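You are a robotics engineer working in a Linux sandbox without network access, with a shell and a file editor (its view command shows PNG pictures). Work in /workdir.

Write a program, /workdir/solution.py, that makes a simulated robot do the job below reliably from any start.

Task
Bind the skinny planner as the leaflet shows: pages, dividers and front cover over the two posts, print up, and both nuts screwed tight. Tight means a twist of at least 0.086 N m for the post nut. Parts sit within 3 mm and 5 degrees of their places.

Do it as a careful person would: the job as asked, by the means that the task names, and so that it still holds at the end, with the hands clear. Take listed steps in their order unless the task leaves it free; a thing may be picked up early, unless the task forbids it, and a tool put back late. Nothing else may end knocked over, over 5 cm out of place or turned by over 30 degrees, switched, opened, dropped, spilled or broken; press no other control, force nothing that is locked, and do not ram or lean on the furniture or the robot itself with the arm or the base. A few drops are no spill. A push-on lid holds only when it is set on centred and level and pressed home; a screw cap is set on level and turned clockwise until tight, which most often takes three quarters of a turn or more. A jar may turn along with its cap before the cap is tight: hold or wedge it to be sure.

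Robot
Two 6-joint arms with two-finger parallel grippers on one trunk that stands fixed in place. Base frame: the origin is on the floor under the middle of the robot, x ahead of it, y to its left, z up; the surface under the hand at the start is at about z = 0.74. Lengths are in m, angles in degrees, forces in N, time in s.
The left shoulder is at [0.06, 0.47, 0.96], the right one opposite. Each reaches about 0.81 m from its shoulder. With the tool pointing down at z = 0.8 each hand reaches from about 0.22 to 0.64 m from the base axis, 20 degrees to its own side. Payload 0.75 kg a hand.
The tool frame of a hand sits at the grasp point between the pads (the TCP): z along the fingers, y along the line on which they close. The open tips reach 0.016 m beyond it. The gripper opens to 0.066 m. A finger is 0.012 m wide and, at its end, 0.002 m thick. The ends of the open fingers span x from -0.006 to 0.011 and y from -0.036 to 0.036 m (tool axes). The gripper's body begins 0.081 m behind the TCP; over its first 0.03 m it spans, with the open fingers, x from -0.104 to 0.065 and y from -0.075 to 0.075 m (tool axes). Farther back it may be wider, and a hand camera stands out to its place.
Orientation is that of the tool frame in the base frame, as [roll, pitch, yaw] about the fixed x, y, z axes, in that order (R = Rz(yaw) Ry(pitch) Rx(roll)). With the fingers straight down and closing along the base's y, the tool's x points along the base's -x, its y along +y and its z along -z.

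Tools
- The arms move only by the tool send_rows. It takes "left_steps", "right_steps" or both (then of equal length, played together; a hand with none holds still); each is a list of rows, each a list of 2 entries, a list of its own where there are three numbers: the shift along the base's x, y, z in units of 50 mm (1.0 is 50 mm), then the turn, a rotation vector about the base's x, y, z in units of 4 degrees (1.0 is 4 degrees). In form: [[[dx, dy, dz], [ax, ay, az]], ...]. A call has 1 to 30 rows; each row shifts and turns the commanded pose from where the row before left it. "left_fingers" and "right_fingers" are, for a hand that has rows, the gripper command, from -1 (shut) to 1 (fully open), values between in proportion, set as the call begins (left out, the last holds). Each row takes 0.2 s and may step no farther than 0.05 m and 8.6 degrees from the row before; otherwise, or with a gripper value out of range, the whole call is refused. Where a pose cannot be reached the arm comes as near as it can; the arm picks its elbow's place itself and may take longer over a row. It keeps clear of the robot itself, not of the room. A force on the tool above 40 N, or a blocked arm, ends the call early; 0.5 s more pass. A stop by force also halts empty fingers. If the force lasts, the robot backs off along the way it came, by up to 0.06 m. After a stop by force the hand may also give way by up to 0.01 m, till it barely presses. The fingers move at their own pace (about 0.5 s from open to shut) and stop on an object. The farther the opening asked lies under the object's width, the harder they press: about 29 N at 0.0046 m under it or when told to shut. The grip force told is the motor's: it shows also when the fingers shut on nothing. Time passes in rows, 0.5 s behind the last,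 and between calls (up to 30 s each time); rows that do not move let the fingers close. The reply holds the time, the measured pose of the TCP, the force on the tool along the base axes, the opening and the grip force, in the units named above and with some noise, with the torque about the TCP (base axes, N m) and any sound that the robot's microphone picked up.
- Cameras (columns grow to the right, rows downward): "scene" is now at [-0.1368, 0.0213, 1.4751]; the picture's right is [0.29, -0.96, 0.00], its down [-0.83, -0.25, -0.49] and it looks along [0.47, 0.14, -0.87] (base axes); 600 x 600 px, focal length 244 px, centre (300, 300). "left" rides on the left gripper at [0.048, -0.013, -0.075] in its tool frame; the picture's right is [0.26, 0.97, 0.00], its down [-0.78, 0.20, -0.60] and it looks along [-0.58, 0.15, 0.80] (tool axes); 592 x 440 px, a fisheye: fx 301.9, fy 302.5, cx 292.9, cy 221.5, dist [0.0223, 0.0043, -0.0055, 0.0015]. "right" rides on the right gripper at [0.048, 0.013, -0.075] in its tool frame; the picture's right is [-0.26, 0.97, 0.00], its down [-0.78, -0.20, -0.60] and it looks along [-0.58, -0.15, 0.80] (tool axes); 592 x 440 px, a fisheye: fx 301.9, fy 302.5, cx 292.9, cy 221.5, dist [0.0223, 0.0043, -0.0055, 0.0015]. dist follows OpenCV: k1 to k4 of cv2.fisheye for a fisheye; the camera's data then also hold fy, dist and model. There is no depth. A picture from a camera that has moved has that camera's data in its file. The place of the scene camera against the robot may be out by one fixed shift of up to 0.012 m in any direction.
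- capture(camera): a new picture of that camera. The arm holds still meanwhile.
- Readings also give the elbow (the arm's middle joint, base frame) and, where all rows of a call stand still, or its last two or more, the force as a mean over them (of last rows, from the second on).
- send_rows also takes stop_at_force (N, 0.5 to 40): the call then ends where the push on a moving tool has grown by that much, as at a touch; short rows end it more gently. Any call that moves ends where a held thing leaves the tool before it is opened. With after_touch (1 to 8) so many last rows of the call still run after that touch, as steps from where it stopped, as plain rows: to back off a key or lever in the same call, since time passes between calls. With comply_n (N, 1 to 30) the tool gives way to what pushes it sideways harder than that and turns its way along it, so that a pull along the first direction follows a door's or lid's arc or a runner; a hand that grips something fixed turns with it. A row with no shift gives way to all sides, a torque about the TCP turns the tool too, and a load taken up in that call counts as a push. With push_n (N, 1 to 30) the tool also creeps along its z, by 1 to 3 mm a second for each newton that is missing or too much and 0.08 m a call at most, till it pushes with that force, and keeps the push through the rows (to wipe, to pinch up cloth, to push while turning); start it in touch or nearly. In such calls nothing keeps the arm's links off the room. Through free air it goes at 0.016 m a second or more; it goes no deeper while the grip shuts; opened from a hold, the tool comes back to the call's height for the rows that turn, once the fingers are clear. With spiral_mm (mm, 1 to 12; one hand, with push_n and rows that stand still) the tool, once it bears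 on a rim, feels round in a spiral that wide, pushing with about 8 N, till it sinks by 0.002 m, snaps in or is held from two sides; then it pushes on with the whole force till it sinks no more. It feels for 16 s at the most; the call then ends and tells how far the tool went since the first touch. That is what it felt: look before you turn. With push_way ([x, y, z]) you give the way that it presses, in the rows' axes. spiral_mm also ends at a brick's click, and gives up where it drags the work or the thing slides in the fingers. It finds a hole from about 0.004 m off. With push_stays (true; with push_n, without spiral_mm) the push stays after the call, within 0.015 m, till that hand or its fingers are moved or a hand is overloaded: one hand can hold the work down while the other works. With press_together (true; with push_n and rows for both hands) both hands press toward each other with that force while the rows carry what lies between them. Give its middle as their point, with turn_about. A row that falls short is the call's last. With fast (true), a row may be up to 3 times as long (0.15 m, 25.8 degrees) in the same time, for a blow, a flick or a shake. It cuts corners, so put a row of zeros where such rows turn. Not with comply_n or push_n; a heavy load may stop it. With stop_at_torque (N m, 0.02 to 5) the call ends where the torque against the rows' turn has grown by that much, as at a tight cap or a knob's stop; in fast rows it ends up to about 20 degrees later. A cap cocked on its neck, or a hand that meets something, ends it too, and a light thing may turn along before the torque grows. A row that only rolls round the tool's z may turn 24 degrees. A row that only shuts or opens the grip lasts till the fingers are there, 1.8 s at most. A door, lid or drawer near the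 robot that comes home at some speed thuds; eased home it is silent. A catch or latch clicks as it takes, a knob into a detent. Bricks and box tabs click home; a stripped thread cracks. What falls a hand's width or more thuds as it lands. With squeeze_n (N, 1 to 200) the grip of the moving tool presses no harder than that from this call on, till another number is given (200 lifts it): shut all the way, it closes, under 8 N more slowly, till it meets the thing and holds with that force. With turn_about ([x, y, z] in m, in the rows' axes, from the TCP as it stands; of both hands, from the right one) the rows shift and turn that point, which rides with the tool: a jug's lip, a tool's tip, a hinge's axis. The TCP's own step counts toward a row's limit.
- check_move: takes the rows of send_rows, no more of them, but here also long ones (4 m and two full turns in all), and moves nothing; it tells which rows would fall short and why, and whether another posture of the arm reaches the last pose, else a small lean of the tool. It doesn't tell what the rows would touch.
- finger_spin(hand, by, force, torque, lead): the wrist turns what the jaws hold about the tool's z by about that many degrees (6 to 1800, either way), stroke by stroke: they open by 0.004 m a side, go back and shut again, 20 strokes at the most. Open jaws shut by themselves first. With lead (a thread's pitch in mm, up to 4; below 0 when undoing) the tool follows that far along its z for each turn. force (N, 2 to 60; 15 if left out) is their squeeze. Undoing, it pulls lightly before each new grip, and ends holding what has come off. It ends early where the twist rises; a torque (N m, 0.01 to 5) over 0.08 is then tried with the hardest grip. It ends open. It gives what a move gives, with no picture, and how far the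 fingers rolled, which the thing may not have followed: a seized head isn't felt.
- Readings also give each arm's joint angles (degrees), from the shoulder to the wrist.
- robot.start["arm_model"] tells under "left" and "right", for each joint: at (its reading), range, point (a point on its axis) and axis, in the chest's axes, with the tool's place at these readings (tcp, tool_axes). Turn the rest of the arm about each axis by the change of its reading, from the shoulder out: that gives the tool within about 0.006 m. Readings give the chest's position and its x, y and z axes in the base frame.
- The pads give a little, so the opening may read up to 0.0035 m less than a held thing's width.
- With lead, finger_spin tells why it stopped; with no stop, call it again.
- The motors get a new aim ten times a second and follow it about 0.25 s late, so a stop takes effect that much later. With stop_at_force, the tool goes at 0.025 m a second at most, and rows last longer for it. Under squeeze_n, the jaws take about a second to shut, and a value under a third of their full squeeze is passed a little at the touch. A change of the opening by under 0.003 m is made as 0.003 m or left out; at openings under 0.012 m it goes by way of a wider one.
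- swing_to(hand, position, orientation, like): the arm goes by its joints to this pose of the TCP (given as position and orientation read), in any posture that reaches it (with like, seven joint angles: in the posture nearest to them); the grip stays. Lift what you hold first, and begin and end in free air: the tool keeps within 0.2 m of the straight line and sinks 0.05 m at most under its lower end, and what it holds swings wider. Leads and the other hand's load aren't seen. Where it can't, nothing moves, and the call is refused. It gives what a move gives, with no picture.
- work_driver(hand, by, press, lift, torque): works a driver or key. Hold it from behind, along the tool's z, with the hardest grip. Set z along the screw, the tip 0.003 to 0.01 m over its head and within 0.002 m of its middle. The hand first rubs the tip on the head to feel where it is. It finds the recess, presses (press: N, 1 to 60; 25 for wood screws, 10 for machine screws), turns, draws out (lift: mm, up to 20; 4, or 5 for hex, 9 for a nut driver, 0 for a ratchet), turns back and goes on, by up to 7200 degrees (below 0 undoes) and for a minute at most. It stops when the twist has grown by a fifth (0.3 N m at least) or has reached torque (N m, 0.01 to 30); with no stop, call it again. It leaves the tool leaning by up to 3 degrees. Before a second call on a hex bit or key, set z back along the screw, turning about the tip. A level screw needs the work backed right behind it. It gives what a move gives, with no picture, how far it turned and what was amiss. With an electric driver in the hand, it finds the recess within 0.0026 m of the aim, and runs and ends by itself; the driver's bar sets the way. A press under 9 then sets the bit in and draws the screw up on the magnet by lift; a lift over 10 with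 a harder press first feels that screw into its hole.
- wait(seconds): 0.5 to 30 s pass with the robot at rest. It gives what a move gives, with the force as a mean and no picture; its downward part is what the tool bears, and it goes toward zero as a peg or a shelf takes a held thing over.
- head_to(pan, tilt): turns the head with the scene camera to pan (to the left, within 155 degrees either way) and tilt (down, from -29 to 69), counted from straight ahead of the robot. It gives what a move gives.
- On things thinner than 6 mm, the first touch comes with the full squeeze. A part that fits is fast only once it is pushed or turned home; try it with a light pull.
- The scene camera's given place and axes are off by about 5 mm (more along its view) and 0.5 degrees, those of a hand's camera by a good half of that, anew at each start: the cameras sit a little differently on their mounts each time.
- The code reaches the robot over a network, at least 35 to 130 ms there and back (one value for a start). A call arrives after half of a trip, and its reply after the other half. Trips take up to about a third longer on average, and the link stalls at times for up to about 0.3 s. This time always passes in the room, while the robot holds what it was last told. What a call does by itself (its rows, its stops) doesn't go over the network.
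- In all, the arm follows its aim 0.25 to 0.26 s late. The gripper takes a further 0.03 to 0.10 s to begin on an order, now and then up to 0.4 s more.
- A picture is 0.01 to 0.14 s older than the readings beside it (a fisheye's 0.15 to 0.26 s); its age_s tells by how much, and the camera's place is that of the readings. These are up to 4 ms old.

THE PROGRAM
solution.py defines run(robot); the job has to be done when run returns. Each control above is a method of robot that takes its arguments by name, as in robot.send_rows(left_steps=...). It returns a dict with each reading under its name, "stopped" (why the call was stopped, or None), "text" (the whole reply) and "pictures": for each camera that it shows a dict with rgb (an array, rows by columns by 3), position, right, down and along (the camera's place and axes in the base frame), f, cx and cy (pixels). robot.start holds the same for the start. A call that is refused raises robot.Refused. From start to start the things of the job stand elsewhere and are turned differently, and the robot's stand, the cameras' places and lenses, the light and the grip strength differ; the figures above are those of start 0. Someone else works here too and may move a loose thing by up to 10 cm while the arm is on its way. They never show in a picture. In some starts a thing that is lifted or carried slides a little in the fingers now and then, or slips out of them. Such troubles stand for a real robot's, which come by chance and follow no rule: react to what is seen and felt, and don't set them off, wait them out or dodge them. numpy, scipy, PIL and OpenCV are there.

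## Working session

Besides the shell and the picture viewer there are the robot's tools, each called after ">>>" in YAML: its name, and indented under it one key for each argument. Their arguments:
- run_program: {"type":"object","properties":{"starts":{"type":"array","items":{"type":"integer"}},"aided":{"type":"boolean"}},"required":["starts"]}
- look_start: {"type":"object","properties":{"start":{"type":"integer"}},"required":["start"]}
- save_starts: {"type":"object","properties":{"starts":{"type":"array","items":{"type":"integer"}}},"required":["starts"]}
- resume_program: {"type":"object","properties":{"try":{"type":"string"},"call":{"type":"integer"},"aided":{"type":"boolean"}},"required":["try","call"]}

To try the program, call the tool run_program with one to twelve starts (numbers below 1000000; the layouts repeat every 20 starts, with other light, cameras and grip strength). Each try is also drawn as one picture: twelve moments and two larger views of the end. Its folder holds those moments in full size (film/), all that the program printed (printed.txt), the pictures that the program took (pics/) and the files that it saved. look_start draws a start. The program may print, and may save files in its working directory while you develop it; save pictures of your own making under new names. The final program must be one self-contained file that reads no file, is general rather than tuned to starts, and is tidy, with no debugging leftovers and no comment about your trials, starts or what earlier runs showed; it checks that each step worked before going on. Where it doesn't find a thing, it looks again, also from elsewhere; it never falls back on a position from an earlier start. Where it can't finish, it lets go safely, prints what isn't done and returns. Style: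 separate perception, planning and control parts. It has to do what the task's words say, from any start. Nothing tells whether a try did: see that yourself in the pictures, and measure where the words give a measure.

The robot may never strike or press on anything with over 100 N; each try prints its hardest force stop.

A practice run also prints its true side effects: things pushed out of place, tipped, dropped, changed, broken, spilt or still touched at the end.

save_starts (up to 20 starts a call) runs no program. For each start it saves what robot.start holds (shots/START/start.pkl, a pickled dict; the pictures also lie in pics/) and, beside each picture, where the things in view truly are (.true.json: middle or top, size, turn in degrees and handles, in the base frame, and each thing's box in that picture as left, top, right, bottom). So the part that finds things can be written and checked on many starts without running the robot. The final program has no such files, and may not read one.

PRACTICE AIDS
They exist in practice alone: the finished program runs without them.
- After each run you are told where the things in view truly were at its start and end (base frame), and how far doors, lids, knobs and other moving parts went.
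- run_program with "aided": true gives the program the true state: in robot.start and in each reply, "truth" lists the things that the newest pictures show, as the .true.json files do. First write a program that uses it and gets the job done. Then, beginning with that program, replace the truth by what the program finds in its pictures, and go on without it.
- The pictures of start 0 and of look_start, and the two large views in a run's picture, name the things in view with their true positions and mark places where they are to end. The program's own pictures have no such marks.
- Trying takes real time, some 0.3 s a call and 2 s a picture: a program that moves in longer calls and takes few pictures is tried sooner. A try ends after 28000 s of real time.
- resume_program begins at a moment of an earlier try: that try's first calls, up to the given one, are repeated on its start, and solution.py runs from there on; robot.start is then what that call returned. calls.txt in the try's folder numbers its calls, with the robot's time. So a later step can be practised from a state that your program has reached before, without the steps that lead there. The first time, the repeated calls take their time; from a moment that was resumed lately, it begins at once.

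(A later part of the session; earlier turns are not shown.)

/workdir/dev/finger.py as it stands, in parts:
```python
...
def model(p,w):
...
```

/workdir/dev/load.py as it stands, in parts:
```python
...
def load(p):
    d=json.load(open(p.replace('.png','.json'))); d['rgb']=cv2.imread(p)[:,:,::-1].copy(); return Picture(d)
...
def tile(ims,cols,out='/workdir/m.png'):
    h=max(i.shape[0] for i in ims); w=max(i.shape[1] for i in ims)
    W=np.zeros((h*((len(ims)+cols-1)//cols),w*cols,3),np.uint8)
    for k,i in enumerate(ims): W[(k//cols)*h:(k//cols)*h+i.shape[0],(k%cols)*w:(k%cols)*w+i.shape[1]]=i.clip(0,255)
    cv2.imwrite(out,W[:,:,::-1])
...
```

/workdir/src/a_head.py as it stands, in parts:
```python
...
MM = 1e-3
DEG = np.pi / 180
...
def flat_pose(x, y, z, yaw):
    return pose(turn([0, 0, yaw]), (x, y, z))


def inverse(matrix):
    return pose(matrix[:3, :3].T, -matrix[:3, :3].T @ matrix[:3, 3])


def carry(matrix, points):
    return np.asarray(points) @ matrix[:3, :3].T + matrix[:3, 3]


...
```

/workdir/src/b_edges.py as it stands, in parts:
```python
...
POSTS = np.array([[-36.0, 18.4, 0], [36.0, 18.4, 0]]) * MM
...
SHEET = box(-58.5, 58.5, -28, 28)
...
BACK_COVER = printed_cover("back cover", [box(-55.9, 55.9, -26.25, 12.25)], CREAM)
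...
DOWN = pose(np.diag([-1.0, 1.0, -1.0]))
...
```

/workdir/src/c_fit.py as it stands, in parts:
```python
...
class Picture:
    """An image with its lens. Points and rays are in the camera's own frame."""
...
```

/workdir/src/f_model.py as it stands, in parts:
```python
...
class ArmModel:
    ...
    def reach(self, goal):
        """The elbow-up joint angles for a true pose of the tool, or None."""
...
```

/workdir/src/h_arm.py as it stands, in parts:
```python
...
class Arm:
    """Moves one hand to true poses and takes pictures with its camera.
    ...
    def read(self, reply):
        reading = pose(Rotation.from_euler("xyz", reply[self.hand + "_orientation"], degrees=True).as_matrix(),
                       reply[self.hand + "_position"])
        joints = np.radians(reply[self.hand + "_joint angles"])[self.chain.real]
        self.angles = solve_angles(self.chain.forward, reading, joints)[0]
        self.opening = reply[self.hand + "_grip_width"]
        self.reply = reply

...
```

```bash
cd /workdir; cat >> dev/load.py <<'E'
NAMES={'back cover':'back cover','note pages':'note page block','teal divider':'teal tab divider','week pages':'week page block','orange divider':'orange tab divider','month pages':'month page block','front cover':'striped front cover'}
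def truth(s,cam='scene'): return json.load(open(f'/workdir/shots/{s}/pics/000_{cam}.true.json'))['things']
def start(s): return pickle.load(open(f'/workdir/shots/{s}/start.pkl','rb'))
def true_place(T,part):
    t=[t for t in T if t['name']==NAMES[part.name]]
    return flat_pose(*t[0]['centre'][:2],t[0]['foot_top_z'][0]+part.thickness,(t[0]['yaw']+90)*DEG) if t else None
def all_truth(s):
    T=[]
    for c in ('scene','left','right'):
        for t in truth(s,c):
            if not any(u['name']==t['name'] and np.hypot(*np.subtract(u['centre'],t['centre'])[:2])<.02 for u in T): T.append(t)
    return T
E
cat > dev/an9.py <<'E'
exec(open('dev/load.py').read())
names=set()
for s in range(20):
    st=start(s); T=all_truth(s); names|={t['name'] for t in T}
    class R: start=st
    L=Arm(R,'left'); Rr=Arm(R,'right')
    B=true_place(T,BACK_COVER); lf=[t for t in T if 'leaflet' in t['name']][0]
    F=flat_pose(*lf['centre'],(lf['yaw']+90)*DEG)
    P=carry(inverse(F),carry(B,POSTS)); 
    # leaflet face: x=-.0965 at z=.74 to +.08 at z=1.0
    face=lambda z:-.0965+(z-.74)*.68
    nuts=[t['centre'] for t in T if 'nut' in t['name']]
    tr=[t for t in T if t['name']=='cover tray'][0]; TR=flat_pose(*tr['centre'],(tr['yaw']+90)*DEG)
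    pt=[t for t in T if t['name']=='page tray'][0]; PT=flat_pose(*pt['centre'],(pt['yaw']+90)*DEG)
    C=carry(B,np.c_[np.array(SHEET)*MM,np.zeros(4)])
    def q(A,p,yaw=0):
        a=A.model.reach(flat_pose(p[0],p[1],.765,yaw)@DOWN); return 'none' if a is None else '%3.0f/%3.0f'%(a[2]/DEG,a[4]/DEG)
    print(s,'post-leaflet@.866: %.0f'%((face(.866)-P[:,0].max())*1e3),'gap cover tray %.0f'%((carry(inverse(TR),C)[:,1].min()-.13)*1e3),'page tray %.0f'%((-carry(inverse(PT),C)[:,1].max()-.13)*1e3),'B in tray',carry(inverse(TR),B[:3,3])[:2]*1e3,'nuts L',[q(L,n) for n in nuts],'R',[q(Rr,n) for n in nuts],[np.round(carry(inverse(PT if n[1]>.25 else TR),n)[:2]*1e3).tolist() for n in nuts],'posts',[q(L,p) for p in carry(B,POSTS)])
print(names)
E
python dev/an9.py; python - <<'E'
exec(open('/workdir/dev/load.py').read())
ims=[]
for s,h in ((0,'right'),(3,'right'),(5,'left'),(14,'left')):
    ims.append(Picture(start(s)['pictures'][h]).image)
tile(ims,2)
E
```

```text
0 post-leaflet@.866: 303 gap cover tray 113 page tray 65 B in tray [-14.8  306.88] nuts L ['158/ 16', ' 62/ 65'] R ['none', ' 92/ 50'] [[-80.0, -96.0], [-89.0, -1.0]] posts ['120/ 35', '126/ 33']
1 post-leaflet@.866: 198 gap cover tray 89 page tray 132 B in tray [ 93.44 273.48] nuts L ['146/ 22', ' 60/ 66'] R ['none', ' 83/ 55'] [[-79.0, -60.0], [-73.0, 9.0]] posts [' 88/ 52', ' 96/ 48']
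2 post-leaflet@.866: 182 gap cover tray 62 page tray 101 B in tray [ 60.66 256.53] nuts L ['156/ 17', ' 57/ 67'] R ['none', ' 92/ 50'] [[-71.0, -31.0], [-90.0, 0.0]] posts [' 99/ 46', ' 83/ 55']Traceback (most recent call last):
  File "/workdir/dev/an9.py", line 14, in <module>
    pt=[t for t in T if t['name']=='page tray'][0]; PT=flat_pose(*pt['centre'],(pt['yaw']+90)*DEG)
       ~~~~~~~~~~~~~~~~~~~~~~~~~~~~~~~~~~~~~~~~^^^
IndexError: list index out of range
```

View /workdir/m.png

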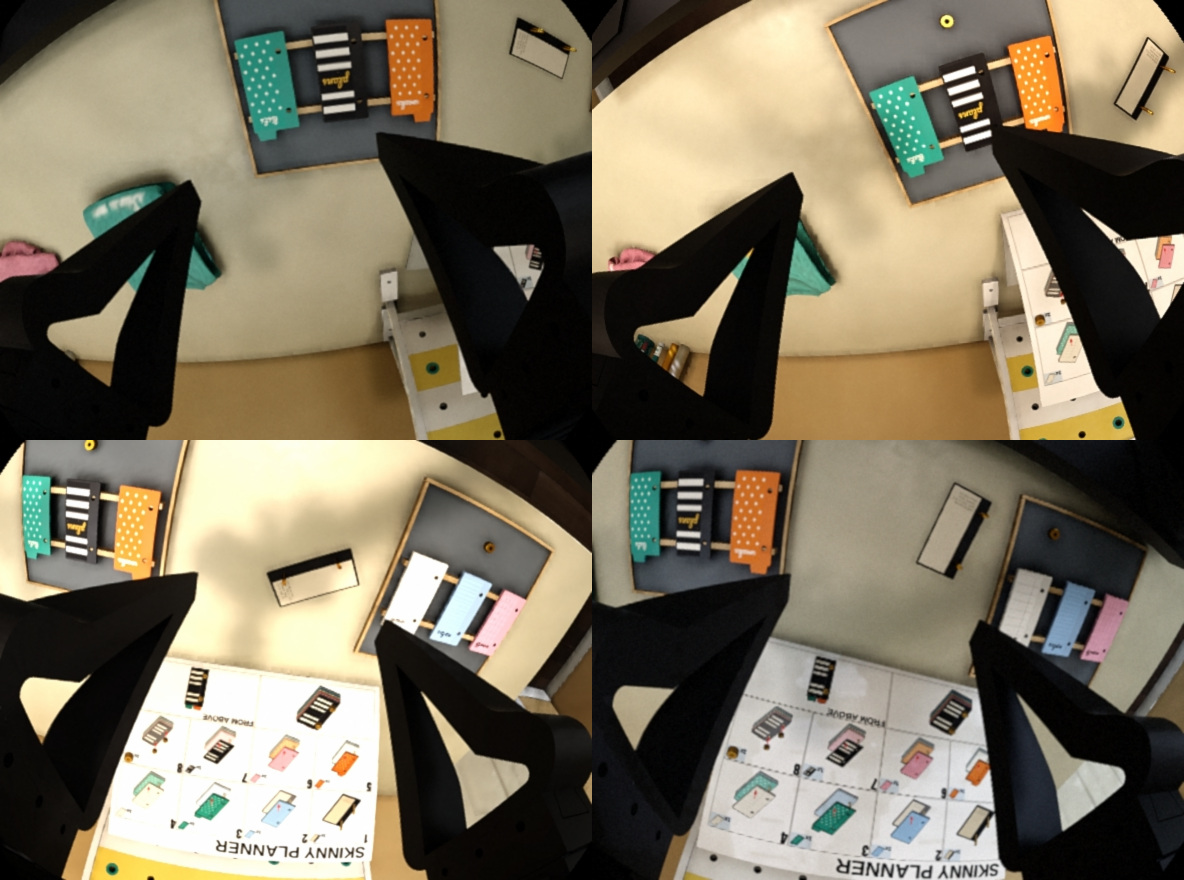

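```bash
cd /workdir && ls && wc -l src/*.py dev/*.py && cat src/a_head.py src/b_edges.py
```

```text
dev
layouts.txt
m.png
pics
runs
shots
solution.py
src
start0
   92 src/a_head.py
  118 src/b_edges.py
  112 src/c_fit.py
   89 src/d_find.py
  157 src/f_model.py
  100 src/h_arm.py
   15 dev/an1.py
   27 dev/an2.py
   11 dev/an3.py
   21 dev/an4.py
   11 dev/an5.py
   11 dev/an6.py
   17 dev/an7.py
   18 dev/an8.py
   19 dev/an9.py
   39 dev/base0.py
    4 dev/build.py
   46 dev/finger.py
   49 dev/geom.py
   24 dev/kin0.py
  149 dev/lab.py
   38 dev/load.py
   21 dev/meas.py
   15 dev/mont.py
   13 dev/rec.py
   14 dev/t_scene.py
   76 dev/vis0.py
   58 dev/vis1.py
   14 dev/x1.py
   29 dev/x2.py
   31 dev/x3.py
   33 dev/x4.py
   52 dev/x5.py
   42 dev/x6.py
   52 dev/x7.py
   41 dev/x8.py
 1658 total
"""Binds the skinny planner: six sheets over the two posts of the back cover, then two nuts.

Lengths are in metres and angles in radians unless a name or comment says otherwise.
A pose is a 4 x 4 matrix. A sheet's frame lies in the middle of its printed face, with x
towards its heading, y towards its holes and z out of the print.
"""
from dataclasses import dataclass, field

import cv2
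import numpy as np
from scipy.spatial.transform import Rotation

MM = 1e-3
DEG = np.pi / 180


# ======================================================================================
# Geometry
# ======================================================================================

def pose(rotation=np.eye(3), position=(0, 0, 0)):
    matrix = np.eye(4)
    matrix[:3, :3] = rotation
    matrix[:3, 3] = position
    return matrix


def turn(vector):
    return Rotation.from_rotvec(vector).as_matrix()


def shift(x=0.0, y=0.0, z=0.0):
    return pose(position=(x, y, z))


def flat_pose(x, y, z, yaw):
    return pose(turn([0, 0, yaw]), (x, y, z))


def inverse(matrix):
    return pose(matrix[:3, :3].T, -matrix[:3, :3].T @ matrix[:3, 3])


def carry(matrix, points):
    return np.asarray(points) @ matrix[:3, :3].T + matrix[:3, 3]


def nudge(vector):
    """The pose for a small shift and turn, given as six numbers."""
    return pose(turn(vector[3:6]), vector[:3])


def as_vector(matrix):
    return np.r_[matrix[:3, 3], Rotation.from_matrix(matrix[:3, :3]).as_rotvec()]


def difference(to, start):
    """Shift and turn from one pose to another, in the axes that both are given in."""
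    return as_vector(pose(to[:3, :3] @ start[:3, :3].T, to[:3, 3] - start[:3, 3]))


def nearest_rotation(matrix):
    u, _, vt = np.linalg.svd(matrix)
    return u @ vt


def yaw_of(matrix):
    return np.arctan2(matrix[1, 0], matrix[0, 0])


def tilt_of(matrix):
    return np.arccos(np.clip(matrix[2, 2], -1, 1))


def levelled(matrix, z=None):
    return flat_pose(matrix[0, 3], matrix[1, 3], matrix[2, 3] if z is None else z, yaw_of(matrix))


def wrapped(angle):
    return (angle + np.pi) % (2 * np.pi) - np.pi


def unit(vectors):
    return vectors / np.maximum(np.linalg.norm(vectors, axis=-1, keepdims=True), 1e-12)


def jacobian(function, at, steps):
    value = function(at)
    columns = [(function(at + step) - value) / size for step, size in zip(np.diag(steps), steps)]
    return value, np.array(columns).T


# ======================================================================================
# The parts and the gripper
# ======================================================================================

# An edge is a row of numbers: a point on it, its direction, the way out of the area that it
# bounds, whether that area is the brighter (1) or the darker side (-1), and the wall under it.
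POINT, ALONG, OUTWARD, POLARITY, WALL = slice(0, 3), slice(3, 6), slice(6, 9), 9, 10


def line_edges(start, end, outward, polarity=0, wall=0.0, trim=1.5, pitch=1.5):
    """Edges along a line that is given in millimetres."""
    start, end = np.array(start, float), np.array(end, float)
    length = np.linalg.norm(end - start)
    along = (end - start) / length
    places = np.linspace(trim, length - trim, max(2, int((length - 2 * trim) / pitch) + 1))
    return np.array([[*(start + along * s) * MM, *along, *outward, polarity, wall] for s in places])


def outline_edges(corners, **options):
    """Edges round a flat polygon whose corners (millimetres) run counter-clockwise."""
    corners = np.c_[corners, np.zeros(len(corners))]
    return np.vstack([line_edges(a, b, np.cross(unit(b - a), [0, 0, 1]), **options)
                      for a, b in zip(corners, np.roll(corners, -1, 0))
                      if np.linalg.norm(b - a) > 4])


def circle_edges(x, y, radius, polarity=0, count=16, wall=0.0):
    """Edges round a flat circle that is given in millimetres."""
    return np.array([[(x + radius * np.cos(a)) * MM, (y + radius * np.sin(a)) * MM, 0,
                      -np.sin(a), np.cos(a), 0, np.cos(a), np.sin(a), 0, polarity, wall]
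                     for a in (np.arange(count) + 0.5) * 2 * np.pi / count])


def box(x0, x1, y0, y1):
    return [(x0, y0), (x1, y0), (x1, y1), (x0, y1)]


TABLE_Z = 0.740
RAIL_Z = 0.758
TRAY_FLOOR_Z = 0.746
POST_TOP = 35 * MM
POSTS = np.array([[-36.0, 18.4, 0], [36.0, 18.4, 0]]) * MM
HOLE_RADIUS = 3.2 * MM
SHEET = box(-58.5, 58.5, -28, 28)
SHEET_WIDTH = 56 * MM

BLACK, CREAM, WHITE = (22, 21, 23), (205, 190, 155), (215, 208, 190)
TRAY_COLOUR, TABLE_COLOUR = (62, 64, 66), (195, 180, 140)


@dataclass(eq=False)
class Part:
    """A part as seen from above: coloured patches to search for and edges to measure by."""
    name: str
    thickness: float
    patches: list
    edges: np.ndarray


def rim_edges(thickness, polarity=0):
    return outline_edges(SHEET, polarity=polarity, wall=thickness, trim=4, pitch=2)


def hole_edges():
    return np.vstack([circle_edges(x, y, HOLE_RADIUS / MM, polarity=-1) for x, y, _ in POSTS / MM])


def page_block(name, colour):
    return Part(name, 5 * MM, [(SHEET, colour)], np.vstack([rim_edges(5 * MM), hole_edges()]))


def divider(name, colour, tab_y):
    tab = [(58.5, tab_y - 12), (69.5, tab_y - 10), (69.5, tab_y + 10), (58.5, tab_y + 12)]
    rim = rim_edges(3 * MM)
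    rim = rim[(rim[:, 0] < 58 * MM) | (np.abs(rim[:, 1] - tab_y * MM) > 14 * MM)]
    dots = [circle_edges(-48.73 + 19.9 * (column + row % 2 / 2), 8.75 - 6.31 * row, 1.95, 1, 6)
            for row in range(6) for column in range(5 - row % 2)]
    return Part(name, 3 * MM, [(SHEET, colour), (tab, colour)], np.vstack([rim, hole_edges(), *dots]))


def printed_cover(name, patches, colour):
    edges = [rim_edges(3 * MM, polarity=-1)] + [outline_edges(p, polarity=1) for p in patches]
    return Part(name, 3 * MM, [(SHEET, BLACK)] + [(p, colour) for p in patches], np.vstack(edges))


STRIPES = [(-47.07, -38.3), (-30.05, -21.27), (-12.89, -5.58), (22.31, 30.05), (38.3, 47.07)]
BACK_COVER = printed_cover("back cover", [box(-55.9, 55.9, -26.25, 12.25)], CREAM)
LEAFLET_ORDER = [
    page_block("note pages", (135, 165, 190)),
    divider("teal divider", (30, 135, 105), -13),
    page_block("week pages", WHITE),
    divider("orange divider", (200, 100, 25), 13),
    page_block("month pages", (205, 130, 145)),
    printed_cover("front cover", [box(*stripe, -26.25, 12.15) for stripe in STRIPES], WHITE),
]

DOWN = pose(np.diag([-1.0, 1.0, -1.0]))
TIP_DEPTH = 16 * MM
FULL_OPENING = 66 * MM
# The outline of a finger's end, in millimetres in the tool frame, from its pad outwards.
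FINGER_INNER = [(-15.75, 3.87, -24), (-1.57, 0, 16), (7.6, 0, 16)]
FINGER_OUTER = [(8.2, 2.19, 16), (12.3, 10.54, -4)]


def finger_corners(opening, side):
    return (np.array(FINGER_INNER + FINGER_OUTER) + [0, opening / MM / 2, 0]) * [1, side, 1]


def finger_edges(opening):
    edges = []
    for side in (1, -1):
        up_inside, far, near, outside, up_outside = finger_corners(opening, side)
        edges += [line_edges(far, near, (0, -side, 0), -1, trim=1, pitch=0.7),
                  line_edges(far, up_inside, (-1, 0, 0), -1, trim=3),
                  line_edges(outside, up_outside, (1, 0, 0), -1, trim=2, pitch=1)]
    return np.vstack(edges)
```

```bash
cd /workdir && cat src/c_fit.py src/d_find.py
```

```text
# ======================================================================================
# Perception
# ======================================================================================

class Picture:
    """An image with its lens. Points and rays are in the camera's own frame."""

    def __init__(self, data):
        self.image = cv2.GaussianBlur(np.asarray(data["rgb"], np.float32), (0, 0), 0.5)
        self.focal = np.array([data["f"], data.get("fy", data["f"])])
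        self.centre = np.array([data["cx"], data["cy"]])
        self.fisheye = np.array(data["dist"]) if data.get("model") == "fisheye" else None
        axes = np.array([data["right"], data["down"], data["along"]]).T
        self.pose = pose(nearest_rotation(axes), data["position"])
        self.free = np.ones(self.image.shape[:2], np.uint8)

    def project(self, points):
        if self.fisheye is None:
            return points[..., :2] / np.maximum(points[..., 2:], 1e-6) * self.focal + self.centre
        radius = np.maximum(np.hypot(points[..., 0], points[..., 1]), 1e-12)
        angle = np.arctan2(radius, points[..., 2])
        bent = angle * np.polyval(np.r_[self.fisheye[::-1], 1], angle ** 2)
        return points[..., :2] * (bent / radius)[..., None] * self.focal + self.centre

    def sample(self, pixels, method=cv2.INTER_CUBIC):
        pixels = np.clip(pixels, -50, 2000).astype(np.float32)
        return cv2.remap(self.image, pixels[..., 0], pixels[..., 1], method)

    def shows(self, pixels):
        """Which of these pixels lie in the picture and aren't hidden by the hand."""
        column, row = np.moveaxis(np.round(np.clip(pixels, -50, 2000)).astype(int), -1, 0)
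        rows, columns = self.free.shape
        inside = (column > 2) & (row > 2) & (column < columns - 3) & (row < rows - 3)
        return inside & (self.free[row.clip(0, rows - 1), column.clip(0, columns - 1)] > 0)


@dataclass
class Fit:
    """Where a set of edges lies in the camera's frame, and how well the picture bears it out."""
    pose: np.ndarray
    support: float
    visible: float
    information: np.ndarray


def edge_points(edges, in_camera):
    """The edges' points as the camera sees them: a wall that faces it ends at its foot."""
    points = edges[:, POINT].copy()
    eye = inverse(in_camera)[:3, 3]
    points[:, 2] -= edges[:, WALL] * (((eye - points) * edges[:, OUTWARD]).sum(1) > 0)
    return points


def seek_edges(picture, points, edges, in_camera, reach):
    """Looks across each edge, within `reach` pixels, for the nearest clear step in colour."""
    def direction(vectors):
        return unit(picture.project(carry(in_camera, points + 0.1 * MM * vectors)) - pixels)

    pixels = picture.project(carry(in_camera, points))
    along = direction(edges[:, ALONG])
    across = along[:, ::-1] * [1, -1]
    across *= np.sign((direction(edges[:, OUTWARD]) * across).sum(1))[:, None]
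    offsets = np.arange(-reach - 1.5, reach + 1.51, 0.25)
    line = pixels[:, None] + across[:, None] * offsets[None, :, None]
    profile = sum(picture.sample(line + side * along[:, None]) for side in (-0.8, 0, 0.8)) / 3
    fall = profile[:, :-8] - profile[:, 8:]
    offsets = offsets[4:-4]
    polarity = np.sign(fall.sum(2))
    strength = np.linalg.norm(fall, axis=2) * (polarity * edges[:, POLARITY, None] >= 0)
    rows = np.arange(len(edges))
    best = (strength * np.exp(-0.5 * (offsets / (0.8 * reach)) ** 2)).argmax(1)
    for _ in range(4):
        best = best.clip(2, len(offsets) - 3)
        best += np.stack([strength[rows, best + k] for k in (-1, 0, 1)]).argmax(0) - 1
    best = best.clip(2, len(offsets) - 3)
    before, peak, after = (strength[rows, best + k] for k in (-2, 0, 2))
    fraction = np.clip(0.5 * (before - after) / np.minimum(before - 2 * peak + after, -1e-6), -1, 1)
    found = pixels + across * (offsets[best] + 0.5 * fraction)[:, None]
    visible = picture.shows(pixels)
    clear = visible & (peak > 10) & (peak >= before) & (peak >= after)
    return found, across, polarity[rows, best], clear, visible


def fit_edges(picture, edges, guess, spread, reaches=(8, 5, 3, 2, 2)):
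    """Moves `guess` (by about `spread` at most) till the edges lie on those in the picture.

    A seventh unknown is how far bright areas bloom into dark ones.
    """
    prior = np.diag(np.r_[spread, 0.3] ** -2.0)
    state = np.zeros(7)
    for reach in reaches:
        in_camera = guess @ nudge(state)
        points = edge_points(edges, in_camera)
        found, across, polarity, clear, visible = seek_edges(picture, points, edges, in_camera, reach)
        if clear.sum() < 8:
            return Fit(guess, 0.0, visible.mean(), np.zeros((6, 6)))

        def misses(x):
            pixels = picture.project(carry(guess @ nudge(x), points[clear]))
            return ((pixels - found[clear]) * across[clear]).sum(1) + x[6] * polarity[clear]

        miss, slope = jacobian(misses, state, [1e-5] * 3 + [1e-4] * 3 + [1e-3])
        step = np.zeros(7)
        for scale in reach / np.array([1, 2, 3, 5, 6]):
            weight = 0.25 / scale ** 2 / (1 + ((miss + slope @ step) / scale) ** 2) ** 2
            normal = (slope.T * weight) @ slope
            step = -np.linalg.solve(normal + prior, (slope.T * weight) @ miss + prior @ state)
        state = state + step
    support = (np.abs(miss + slope @ step) < 0.7).sum() / visible.sum()
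    return Fit(guess @ nudge(state), support, visible.mean(), normal[:6, :6])


def hide_fingers(picture, mount, opening):
    """Marks the two wedges of a hand camera's picture that its fingers fill."""
    for side in (1, -1):
        wedge = picture.project(carry(inverse(mount), finger_corners(opening, side) * MM))
        wedge[0] += 900 * unit(wedge[0] - wedge[1])
        wedge[-1] += 900 * unit(wedge[-1] - wedge[-2])
        cv2.fillPoly(picture.free, [np.round(wedge).astype(np.int32)], 0)
    picture.free = cv2.erode(picture.free, np.ones((7, 7), np.uint8))


def fit_mount(picture, mount, opening):
    """The camera's pose in the tool frame, from where the fingers' ends appear."""
    edges = finger_edges(opening)
    tries = [np.zeros(3), *(2.2 * MM * np.vstack([np.eye(3), -np.eye(3)]))]
    fits = [fit_edges(picture, edges, shift(*offset) @ inverse(mount), [2 * MM] * 3 + [1e-4] * 3,
                      (9, 6, 4, 2)) for offset in tries]
    best = max(fits, key=lambda fit: fit.support)
    return inverse(best.pose), best.support


def contrast_features(image):
    """Brightness and two hues as logarithms, so that exposure and colour cast only add to them."""
    red, green, blue = np.moveaxis(np.log(np.maximum(np.asarray(image, np.float32), 0) + 25), -1, 0)
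    return np.stack([(red + green + blue) / 3, 2 * (red - green), 2 * (blue - green)], -1)


def top_view(picture, camera, z, area, pitch):
    """The picture laid on a level plane; rows run along the base's x, columns along its y."""
    x0, x1, y0, y1 = area
    grid = np.stack([*np.meshgrid(np.arange(x0, x1, pitch), np.arange(y0, y1, pitch), indexing="ij")], -1)
    points = np.concatenate([grid, np.full(grid.shape[:2] + (1,), z)], -1)
    pixels = picture.project(carry(inverse(camera), points))
    return picture.sample(pixels, cv2.INTER_LINEAR), picture.shows(pixels)


def drawn(part, yaw, pitch, ground, margin=10 * MM):
    """The part on a plain ground as a top view would show it, and the area that counts."""
    fine = 3
    reach = max(np.linalg.norm(patch, axis=1).max() for patch, _ in part.patches) * MM + margin
    half = int(reach / pitch) + 1
    size = (2 * half + 1) * fine
    image = np.full((size, size, 3), ground, np.float32)
    area = np.zeros((size, size), np.float32)
    for patch, colour in part.patches:
        corners = np.array(patch) * MM @ turn([0, 0, yaw])[:2, :2].T / pitch * fine + (size - 1) / 2
        polygon = [np.round(corners[:, ::-1]).astype(np.int32)]
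        cv2.fillPoly(image, polygon, colour)
        cv2.fillPoly(area, polygon, 1)
        cv2.polylines(area, polygon, True, 1, int(2 * margin / pitch * fine))
    image, area = (cv2.resize(a, None, fx=1 / fine, fy=1 / fine, interpolation=cv2.INTER_AREA)
                   for a in (image, area))
    return contrast_features(cv2.GaussianBlur(image, (0, 0), 0.8)), area


def search(picture, camera, part, z, area, pitch, yaws, grounds=(TRAY_COLOUR, TABLE_COLOUR), count=3):
    """The likeliest level poses of a part at about height z, as (likeness, pose), best first."""
    image, shown = top_view(picture, camera, z, area, pitch)
    shown = shown.astype(np.float32)
    view = contrast_features(cv2.GaussianBlur(image, (0, 0), 0.6)) * shown[..., None]
    energy = (view ** 2).sum(2)
    best, best_yaw = np.full(shown.shape, -1.0), np.zeros(shown.shape)

    def under(values, kernel):
        return cv2.filter2D(values, -1, kernel, borderType=cv2.BORDER_CONSTANT)

    for yaw in yaws:
        drawings = [drawn(part, yaw, pitch, ground) for ground in grounds]
        weight = drawings[0][1]
        seen = under(shown, weight) + 1e-3
        means = np.stack([under(view[..., k], weight) / seen for k in range(3)], -1)
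        spread = np.maximum(under(energy, weight) - seen * (means ** 2).sum(2), 0)
        for drawing, _ in drawings:
            drawing = drawing - np.average(drawing.reshape(-1, 3), 0, weight.ravel())
            kernel = drawing * weight[..., None]
            product = sum(under(view[..., k], kernel[..., k]) - means[..., k] * under(shown, kernel[..., k])
                          for k in range(3))
            own = (kernel * drawing).sum()
            likeness = product / np.sqrt(own * (spread + 0.1 * own))
            best_yaw[likeness > best] = yaw
            best = np.maximum(best, likeness)
    found = []
    for _ in range(count):
        row, column = np.unravel_index(best.argmax(), best.shape)
        place = flat_pose(area[0] + row * pitch, area[2] + column * pitch, z, best_yaw[row, column])
        found.append((best[row, column], place))
        cv2.circle(best, (int(column), int(row)), int(25 * MM / pitch), -1, -1)
    return found
```

```bash
cd /workdir && cat src/f_model.py src/h_arm.py
```

```text
# ======================================================================================
# Planning: the arm's geometry
# ======================================================================================

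class Chain:
    """An arm's six joints as the robot reads them, in the base frame."""

    def __init__(self, model, chest):
        self.real = real = [k for k, (low, high) in enumerate(model["range"]) if high > low]
        self.rest = np.radians(model["at"])[real]
        self.limits = np.radians(model["range"])[real]
        self.axes = unit(np.array(model["axis"])[real]) @ chest[:3, :3].T
        self.points = carry(chest, np.array(model["point"])[real])
        self.tool = chest @ pose(nearest_rotation(np.array(model["tool_axes"]).T), model["tcp"])

    def forward(self, angles):
        """The tool's pose, and how it shifts and turns with each joint."""
        link, axes, points = np.eye(4), [], []
        for axis, point, rotation in zip(self.axes, self.points, turn(self.axes * (angles - self.rest)[:, None])):
            axes.append(link[:3, :3] @ axis)
            points.append(carry(link, point))
            link = link @ pose(rotation, point - rotation @ point)
        tool = link @ self.tool
        return tool, np.hstack([np.cross(axes, tool[:3, 3] - points), axes]).T


def solve_angles(forward, goal, near):
    """Joint angles close to `near` that bring the tool to the goal, and whether they do."""
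    angles = np.array(near, float)
    for _ in range(30):
        tool, slope = forward(angles)
        miss = difference(goal, tool)
        if np.abs(miss).max() < 1e-6:
            break
        step = np.linalg.solve(slope.T @ slope + 1e-6 * np.eye(6), slope.T @ miss)
        angles += step * min(1, 0.3 / np.abs(step).max())
    return angles, np.abs(miss).max() < 1e-4


@dataclass
class Landmark:
    """A level thing that stood still while it was seen, once or more, as (angles, fit)."""
    place: np.ndarray
    height: float
    height_spread: float
    sightings: list = field(default_factory=list)


class ArmModel:
    """Where a hand and its camera truly are, learnt from the landmarks that the camera sees.

    The unknowns are each joint's offset, how far it sags under its lever, and the camera's mount.
    """
    SPREAD = np.r_[np.array([0.3, 1.5, 1.5, 3, 3, 5]) * DEG, [1.5 * DEG] * 6, [0.3 * MM] * 3, [0.25 * DEG] * 3]
    POSTURE = np.array([32, 92, 0, 55]) * DEG
    SIGHTING_SPREAD = np.array([0.2 * MM, 0.2 * MM, 0.3 * MM, 0.3 * DEG, 0.2 * DEG, 0.1 * DEG])

    def __init__(self, chain, mount):
        self.chain = chain
        self.mount = mount
        self.errors = np.zeros(len(self.SPREAD))
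        self.landmarks = []

    def levers(self, angles):
        return self.chain.forward(angles)[1][2]

    def forward(self, angles):
        return self.chain.forward(angles + self.errors[:6] + self.errors[6:12] * self.levers(angles))

    def tool(self, angles):
        return self.forward(angles)[0]

    def camera_in_tool(self):
        return self.mount @ nudge(self.errors[12:])

    def camera(self, angles):
        return self.tool(angles) @ self.camera_in_tool()

    def reach(self, goal):
        """The elbow-up joint angles for a true pose of the tool, or None."""
        chain = self.chain
        shoulder = chain.points[0]
        bearings = [np.arctan2(*(place[:3, 3] - shoulder)[1::-1]) for place in (goal, chain.tool)]
        seed = np.r_[chain.rest[0] + chain.axes[0, 2] * wrapped(bearings[0] - bearings[1]), self.POSTURE, 0]
        tool, slope = self.forward(seed)
        seed[5] = slope[5, 5] * wrapped(yaw_of(goal) - yaw_of(tool))
        angles, reached = solve_angles(self.forward, goal, seed)
        angles = wrapped(angles)
        return angles if reached and self.leeway(angles) > 0 else None

    def leeway(self, angles):
        """How far the tightest joint is from its stop, a straight elbow or a straight wrist."""
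        low, high = self.chain.limits.T
        return min((angles - low).min(), (high - angles).min(), (angles[2] - 16 * DEG) / 2, angles[4] - 4 * DEG)

    def learn(self, landmark, angles, fit):
        """Adds a sighting, then adjusts the arm's errors and the landmarks' places together."""
        if not landmark.sightings:
            self.landmarks.append(landmark)
        landmark.sightings.append((angles, fit))
        for _ in range(3):
            self.adjust()

    def adjust(self):
        count = len(self.errors)
        size = count + 4 * len(self.landmarks)
        normal, pull = np.zeros((size, size)), np.zeros(size)
        normal[:count, :count] = np.diag(self.SPREAD ** -2.0)
        pull[:count] = -self.errors / self.SPREAD ** 2
        for first, landmark in zip(range(count, size, 4), self.landmarks):
            normal[first + 2, first + 2] += landmark.height_spread ** -2
            pull[first + 2] += (landmark.height - landmark.place[2, 3]) / landmark.height_spread ** 2
            unknowns = np.r_[:count, first:first + 4]
            for angles, fit in landmark.sightings:
                miss, slope = self.sighting_miss(landmark.place, angles, fit)
                weight = np.linalg.inv(np.linalg.inv(fit.information + np.eye(6))
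                                       + np.diag(self.SIGHTING_SPREAD ** 2))
                weight /= 1 + (miss @ weight @ miss) / 30 * (len(self.landmarks) > 1)
                normal[np.ix_(unknowns, unknowns)] += slope.T @ weight @ slope
                pull[unknowns] -= slope.T @ weight @ miss
        step = np.linalg.solve(normal, pull)
        self.errors += step[:count]
        for change, landmark in zip(step[count:].reshape(-1, 4), self.landmarks):
            landmark.place = flat_pose(*(np.r_[landmark.place[:3, 3], yaw_of(landmark.place)] + change))

    def sighting_miss(self, place, angles, fit):
        """How far a landmark lies from where it was seen, and how that changes with each unknown."""
        tool, joints = self.forward(angles)
        camera = tool @ self.camera_in_tool()
        back = place[:3, :3].T

        def felt_at_landmark(motions, centre):
            shifts = motions[:3] + np.cross(motions[3:].T, place[:3, 3] - centre).T
            return np.vstack([back @ shifts, back @ motions[3:]])

        joints = felt_at_landmark(joints, tool[:3, 3])
        mount = felt_at_landmark(np.kron(np.eye(2), camera[:3, :3]), camera[:3, 3])
        own = felt_at_landmark(np.eye(6)[:, [0, 1, 2, 5]], place[:3, 3])
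        slope = np.hstack([-joints, -joints * self.levers(angles), -mount, own])
        return as_vector(inverse(camera @ fit.pose) @ place), slope


def straight_path(model, start, end, pace):
    """Joint angles that take the tool along a straight line, by at most `pace` or 7 degrees a step."""
    ends = [model.tool(angles)[:3, 3] for angles in (start, end)]
    count = int(max(np.linalg.norm(ends[1] - ends[0]) / pace, np.abs(end - start).max() / (7 * DEG))) + 1
    while True:
        path = []
        for share in np.arange(1, count + 1) / count:
            between = start + share * (end - start)
            goal = pose(model.tool(between)[:3, :3], ends[0] + share * (ends[1] - ends[0]))
            angles, reached = solve_angles(model.forward, goal, between)
            path.append(angles if reached and model.leeway(angles) > 0 else between)
        tools = [model.tool(angles) for angles in [start, *path]]
        if count > 90 or all(np.linalg.norm(difference(b, a)[3:]) < 6.5 * DEG for a, b in zip(tools, tools[1:])):
            return path
        count += 1 + count // 5
# ======================================================================================
# Control: one arm
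# ======================================================================================

class Setback(Exception):
    """A step didn't work out as planned."""


class Arm:
    """Moves one hand to true poses and takes pictures with its camera.

    A joint trails its aim by its friction, so each aim leads the wanted angle by that much.
    """
    FRICTION = np.array([0.3, 0.8, 0.55, 0.3, 0.35, 0.45]) * DEG
    RUN_UP = np.array([1.5, 1.5, 1.5, 1.5, -1.5, 1.5]) * DEG

    def __init__(self, robot, hand):
        self.robot, self.hand = robot, hand
        start = robot.start
        chest = pose(nearest_rotation(np.array(start["chest axes"]).T), start["chest position"])
        self.chain = Chain(start["arm_model"][hand], chest)
        self.read(start)
        self.told_mount = inverse(self.chain.forward(self.angles)[0]) @ Picture(start["pictures"][hand]).pose
        self.model = ArmModel(self.chain, self.told_mount)
        self.aim = solve_angles(self.chain.forward, pose(DOWN[:3, :3], start[hand + "_position"]), self.angles)[0]
        self.bias = self.aim - self.angles

    @property
    def tool(self):
        return self.model.tool(self.angles)

    def read(self, reply):
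        reading = pose(Rotation.from_euler("xyz", reply[self.hand + "_orientation"], degrees=True).as_matrix(),
                       reply[self.hand + "_position"])
        joints = np.radians(reply[self.hand + "_joint angles"])[self.chain.real]
        self.angles = solve_angles(self.chain.forward, reading, joints)[0]
        self.opening = reply[self.hand + "_grip_width"]
        self.reply = reply

    def look(self):
        """A picture taken at rest, with the camera's true pose and the fingers masked."""
        for _ in range(4):
            picture = Picture(self.robot.capture(camera=self.hand)["pictures"][self.hand])
            reading = picture.pose @ inverse(self.told_mount)
            crept = np.linalg.norm(difference(reading, self.chain.forward(self.angles)[0])[:3])
            self.angles = solve_angles(self.chain.forward, reading, self.angles)[0]
            if crept < 0.35 * MM:
                break
        picture.pose = self.model.camera(self.angles)
        hide_fingers(picture, self.model.camera_in_tool(), self.opening)
        return picture

    def rows(self, aims):
        poses = [self.chain.forward(aim)[0] for aim in [self.aim, *aims]]
        steps = [difference(to, start) for start, to in zip(poses, poses[1:])]
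        return [[(step[:3] / (50 * MM)).tolist(), (step[3:] / (4 * DEG)).tolist()] for step in steps]

    def send(self, aims, **options):
        """Plays the joint aims, one to a row; tells whether they ran to their end."""
        for first in range(0, len(aims), 30):
            batch = aims[first:first + 30]
            self.read(self.robot.send_rows(**{self.hand + "_steps": self.rows(batch)}, **options))
            self.aim = batch[-1]
            if self.reply["stopped"] or "out of reach" in self.reply["text"]:
                self.aim = self.angles.copy()
                return False
        return True

    def follow(self, path, rest=0, trust=1.0, **options):
        """Takes the joints along a path. `trust` is how far the aim is then corrected by the readings."""
        lead = np.clip(self.aim - self.bias - self.angles, -self.FRICTION, self.FRICTION)
        aims = []
        for start, to in zip([self.angles, *path], path):
            lead = np.clip(lead + 4 * (to - start), -self.FRICTION, self.FRICTION)
            aims.append(to + lead + self.bias)
        arrived = self.send(aims + aims[-1:] * rest, **options)
        if arrived:
            self.bias = self.bias + trust * (path[-1] - self.angles)
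        return arrived

    def move(self, *goals, pace=30 * MM, rest=0, trust=1.0, **options):
        """Goes in straight lines through the goals, by at most `pace` a row."""
        path = [self.angles]
        for goal in goals:
            angles = self.model.reach(goal)
            if angles is None:
                raise Setback(f"the {self.hand} arm can't reach {np.round(goal[:3, 3], 3)}")
            path += straight_path(self.model, path[-1], angles, pace)
        return self.follow(path[1:], rest, trust, **options)

    def run_up(self, angles, trust):
        """Comes to the angles from above with all joints moving, which lands them most alike."""
        shares = (1, 1, 0.5, 0.25, 0.12, 0.05, 0)
        return self.follow([angles - share * self.RUN_UP for share in shares], 3, trust)

    def grip(self, opening, squeeze=None):
        options = {self.hand + "_fingers": float(np.clip(2 * opening / FULL_OPENING - 1, -1, 1))}
        if squeeze:
            options["squeeze_n"] = squeeze
        self.send([self.aim] * 3, **options)
```

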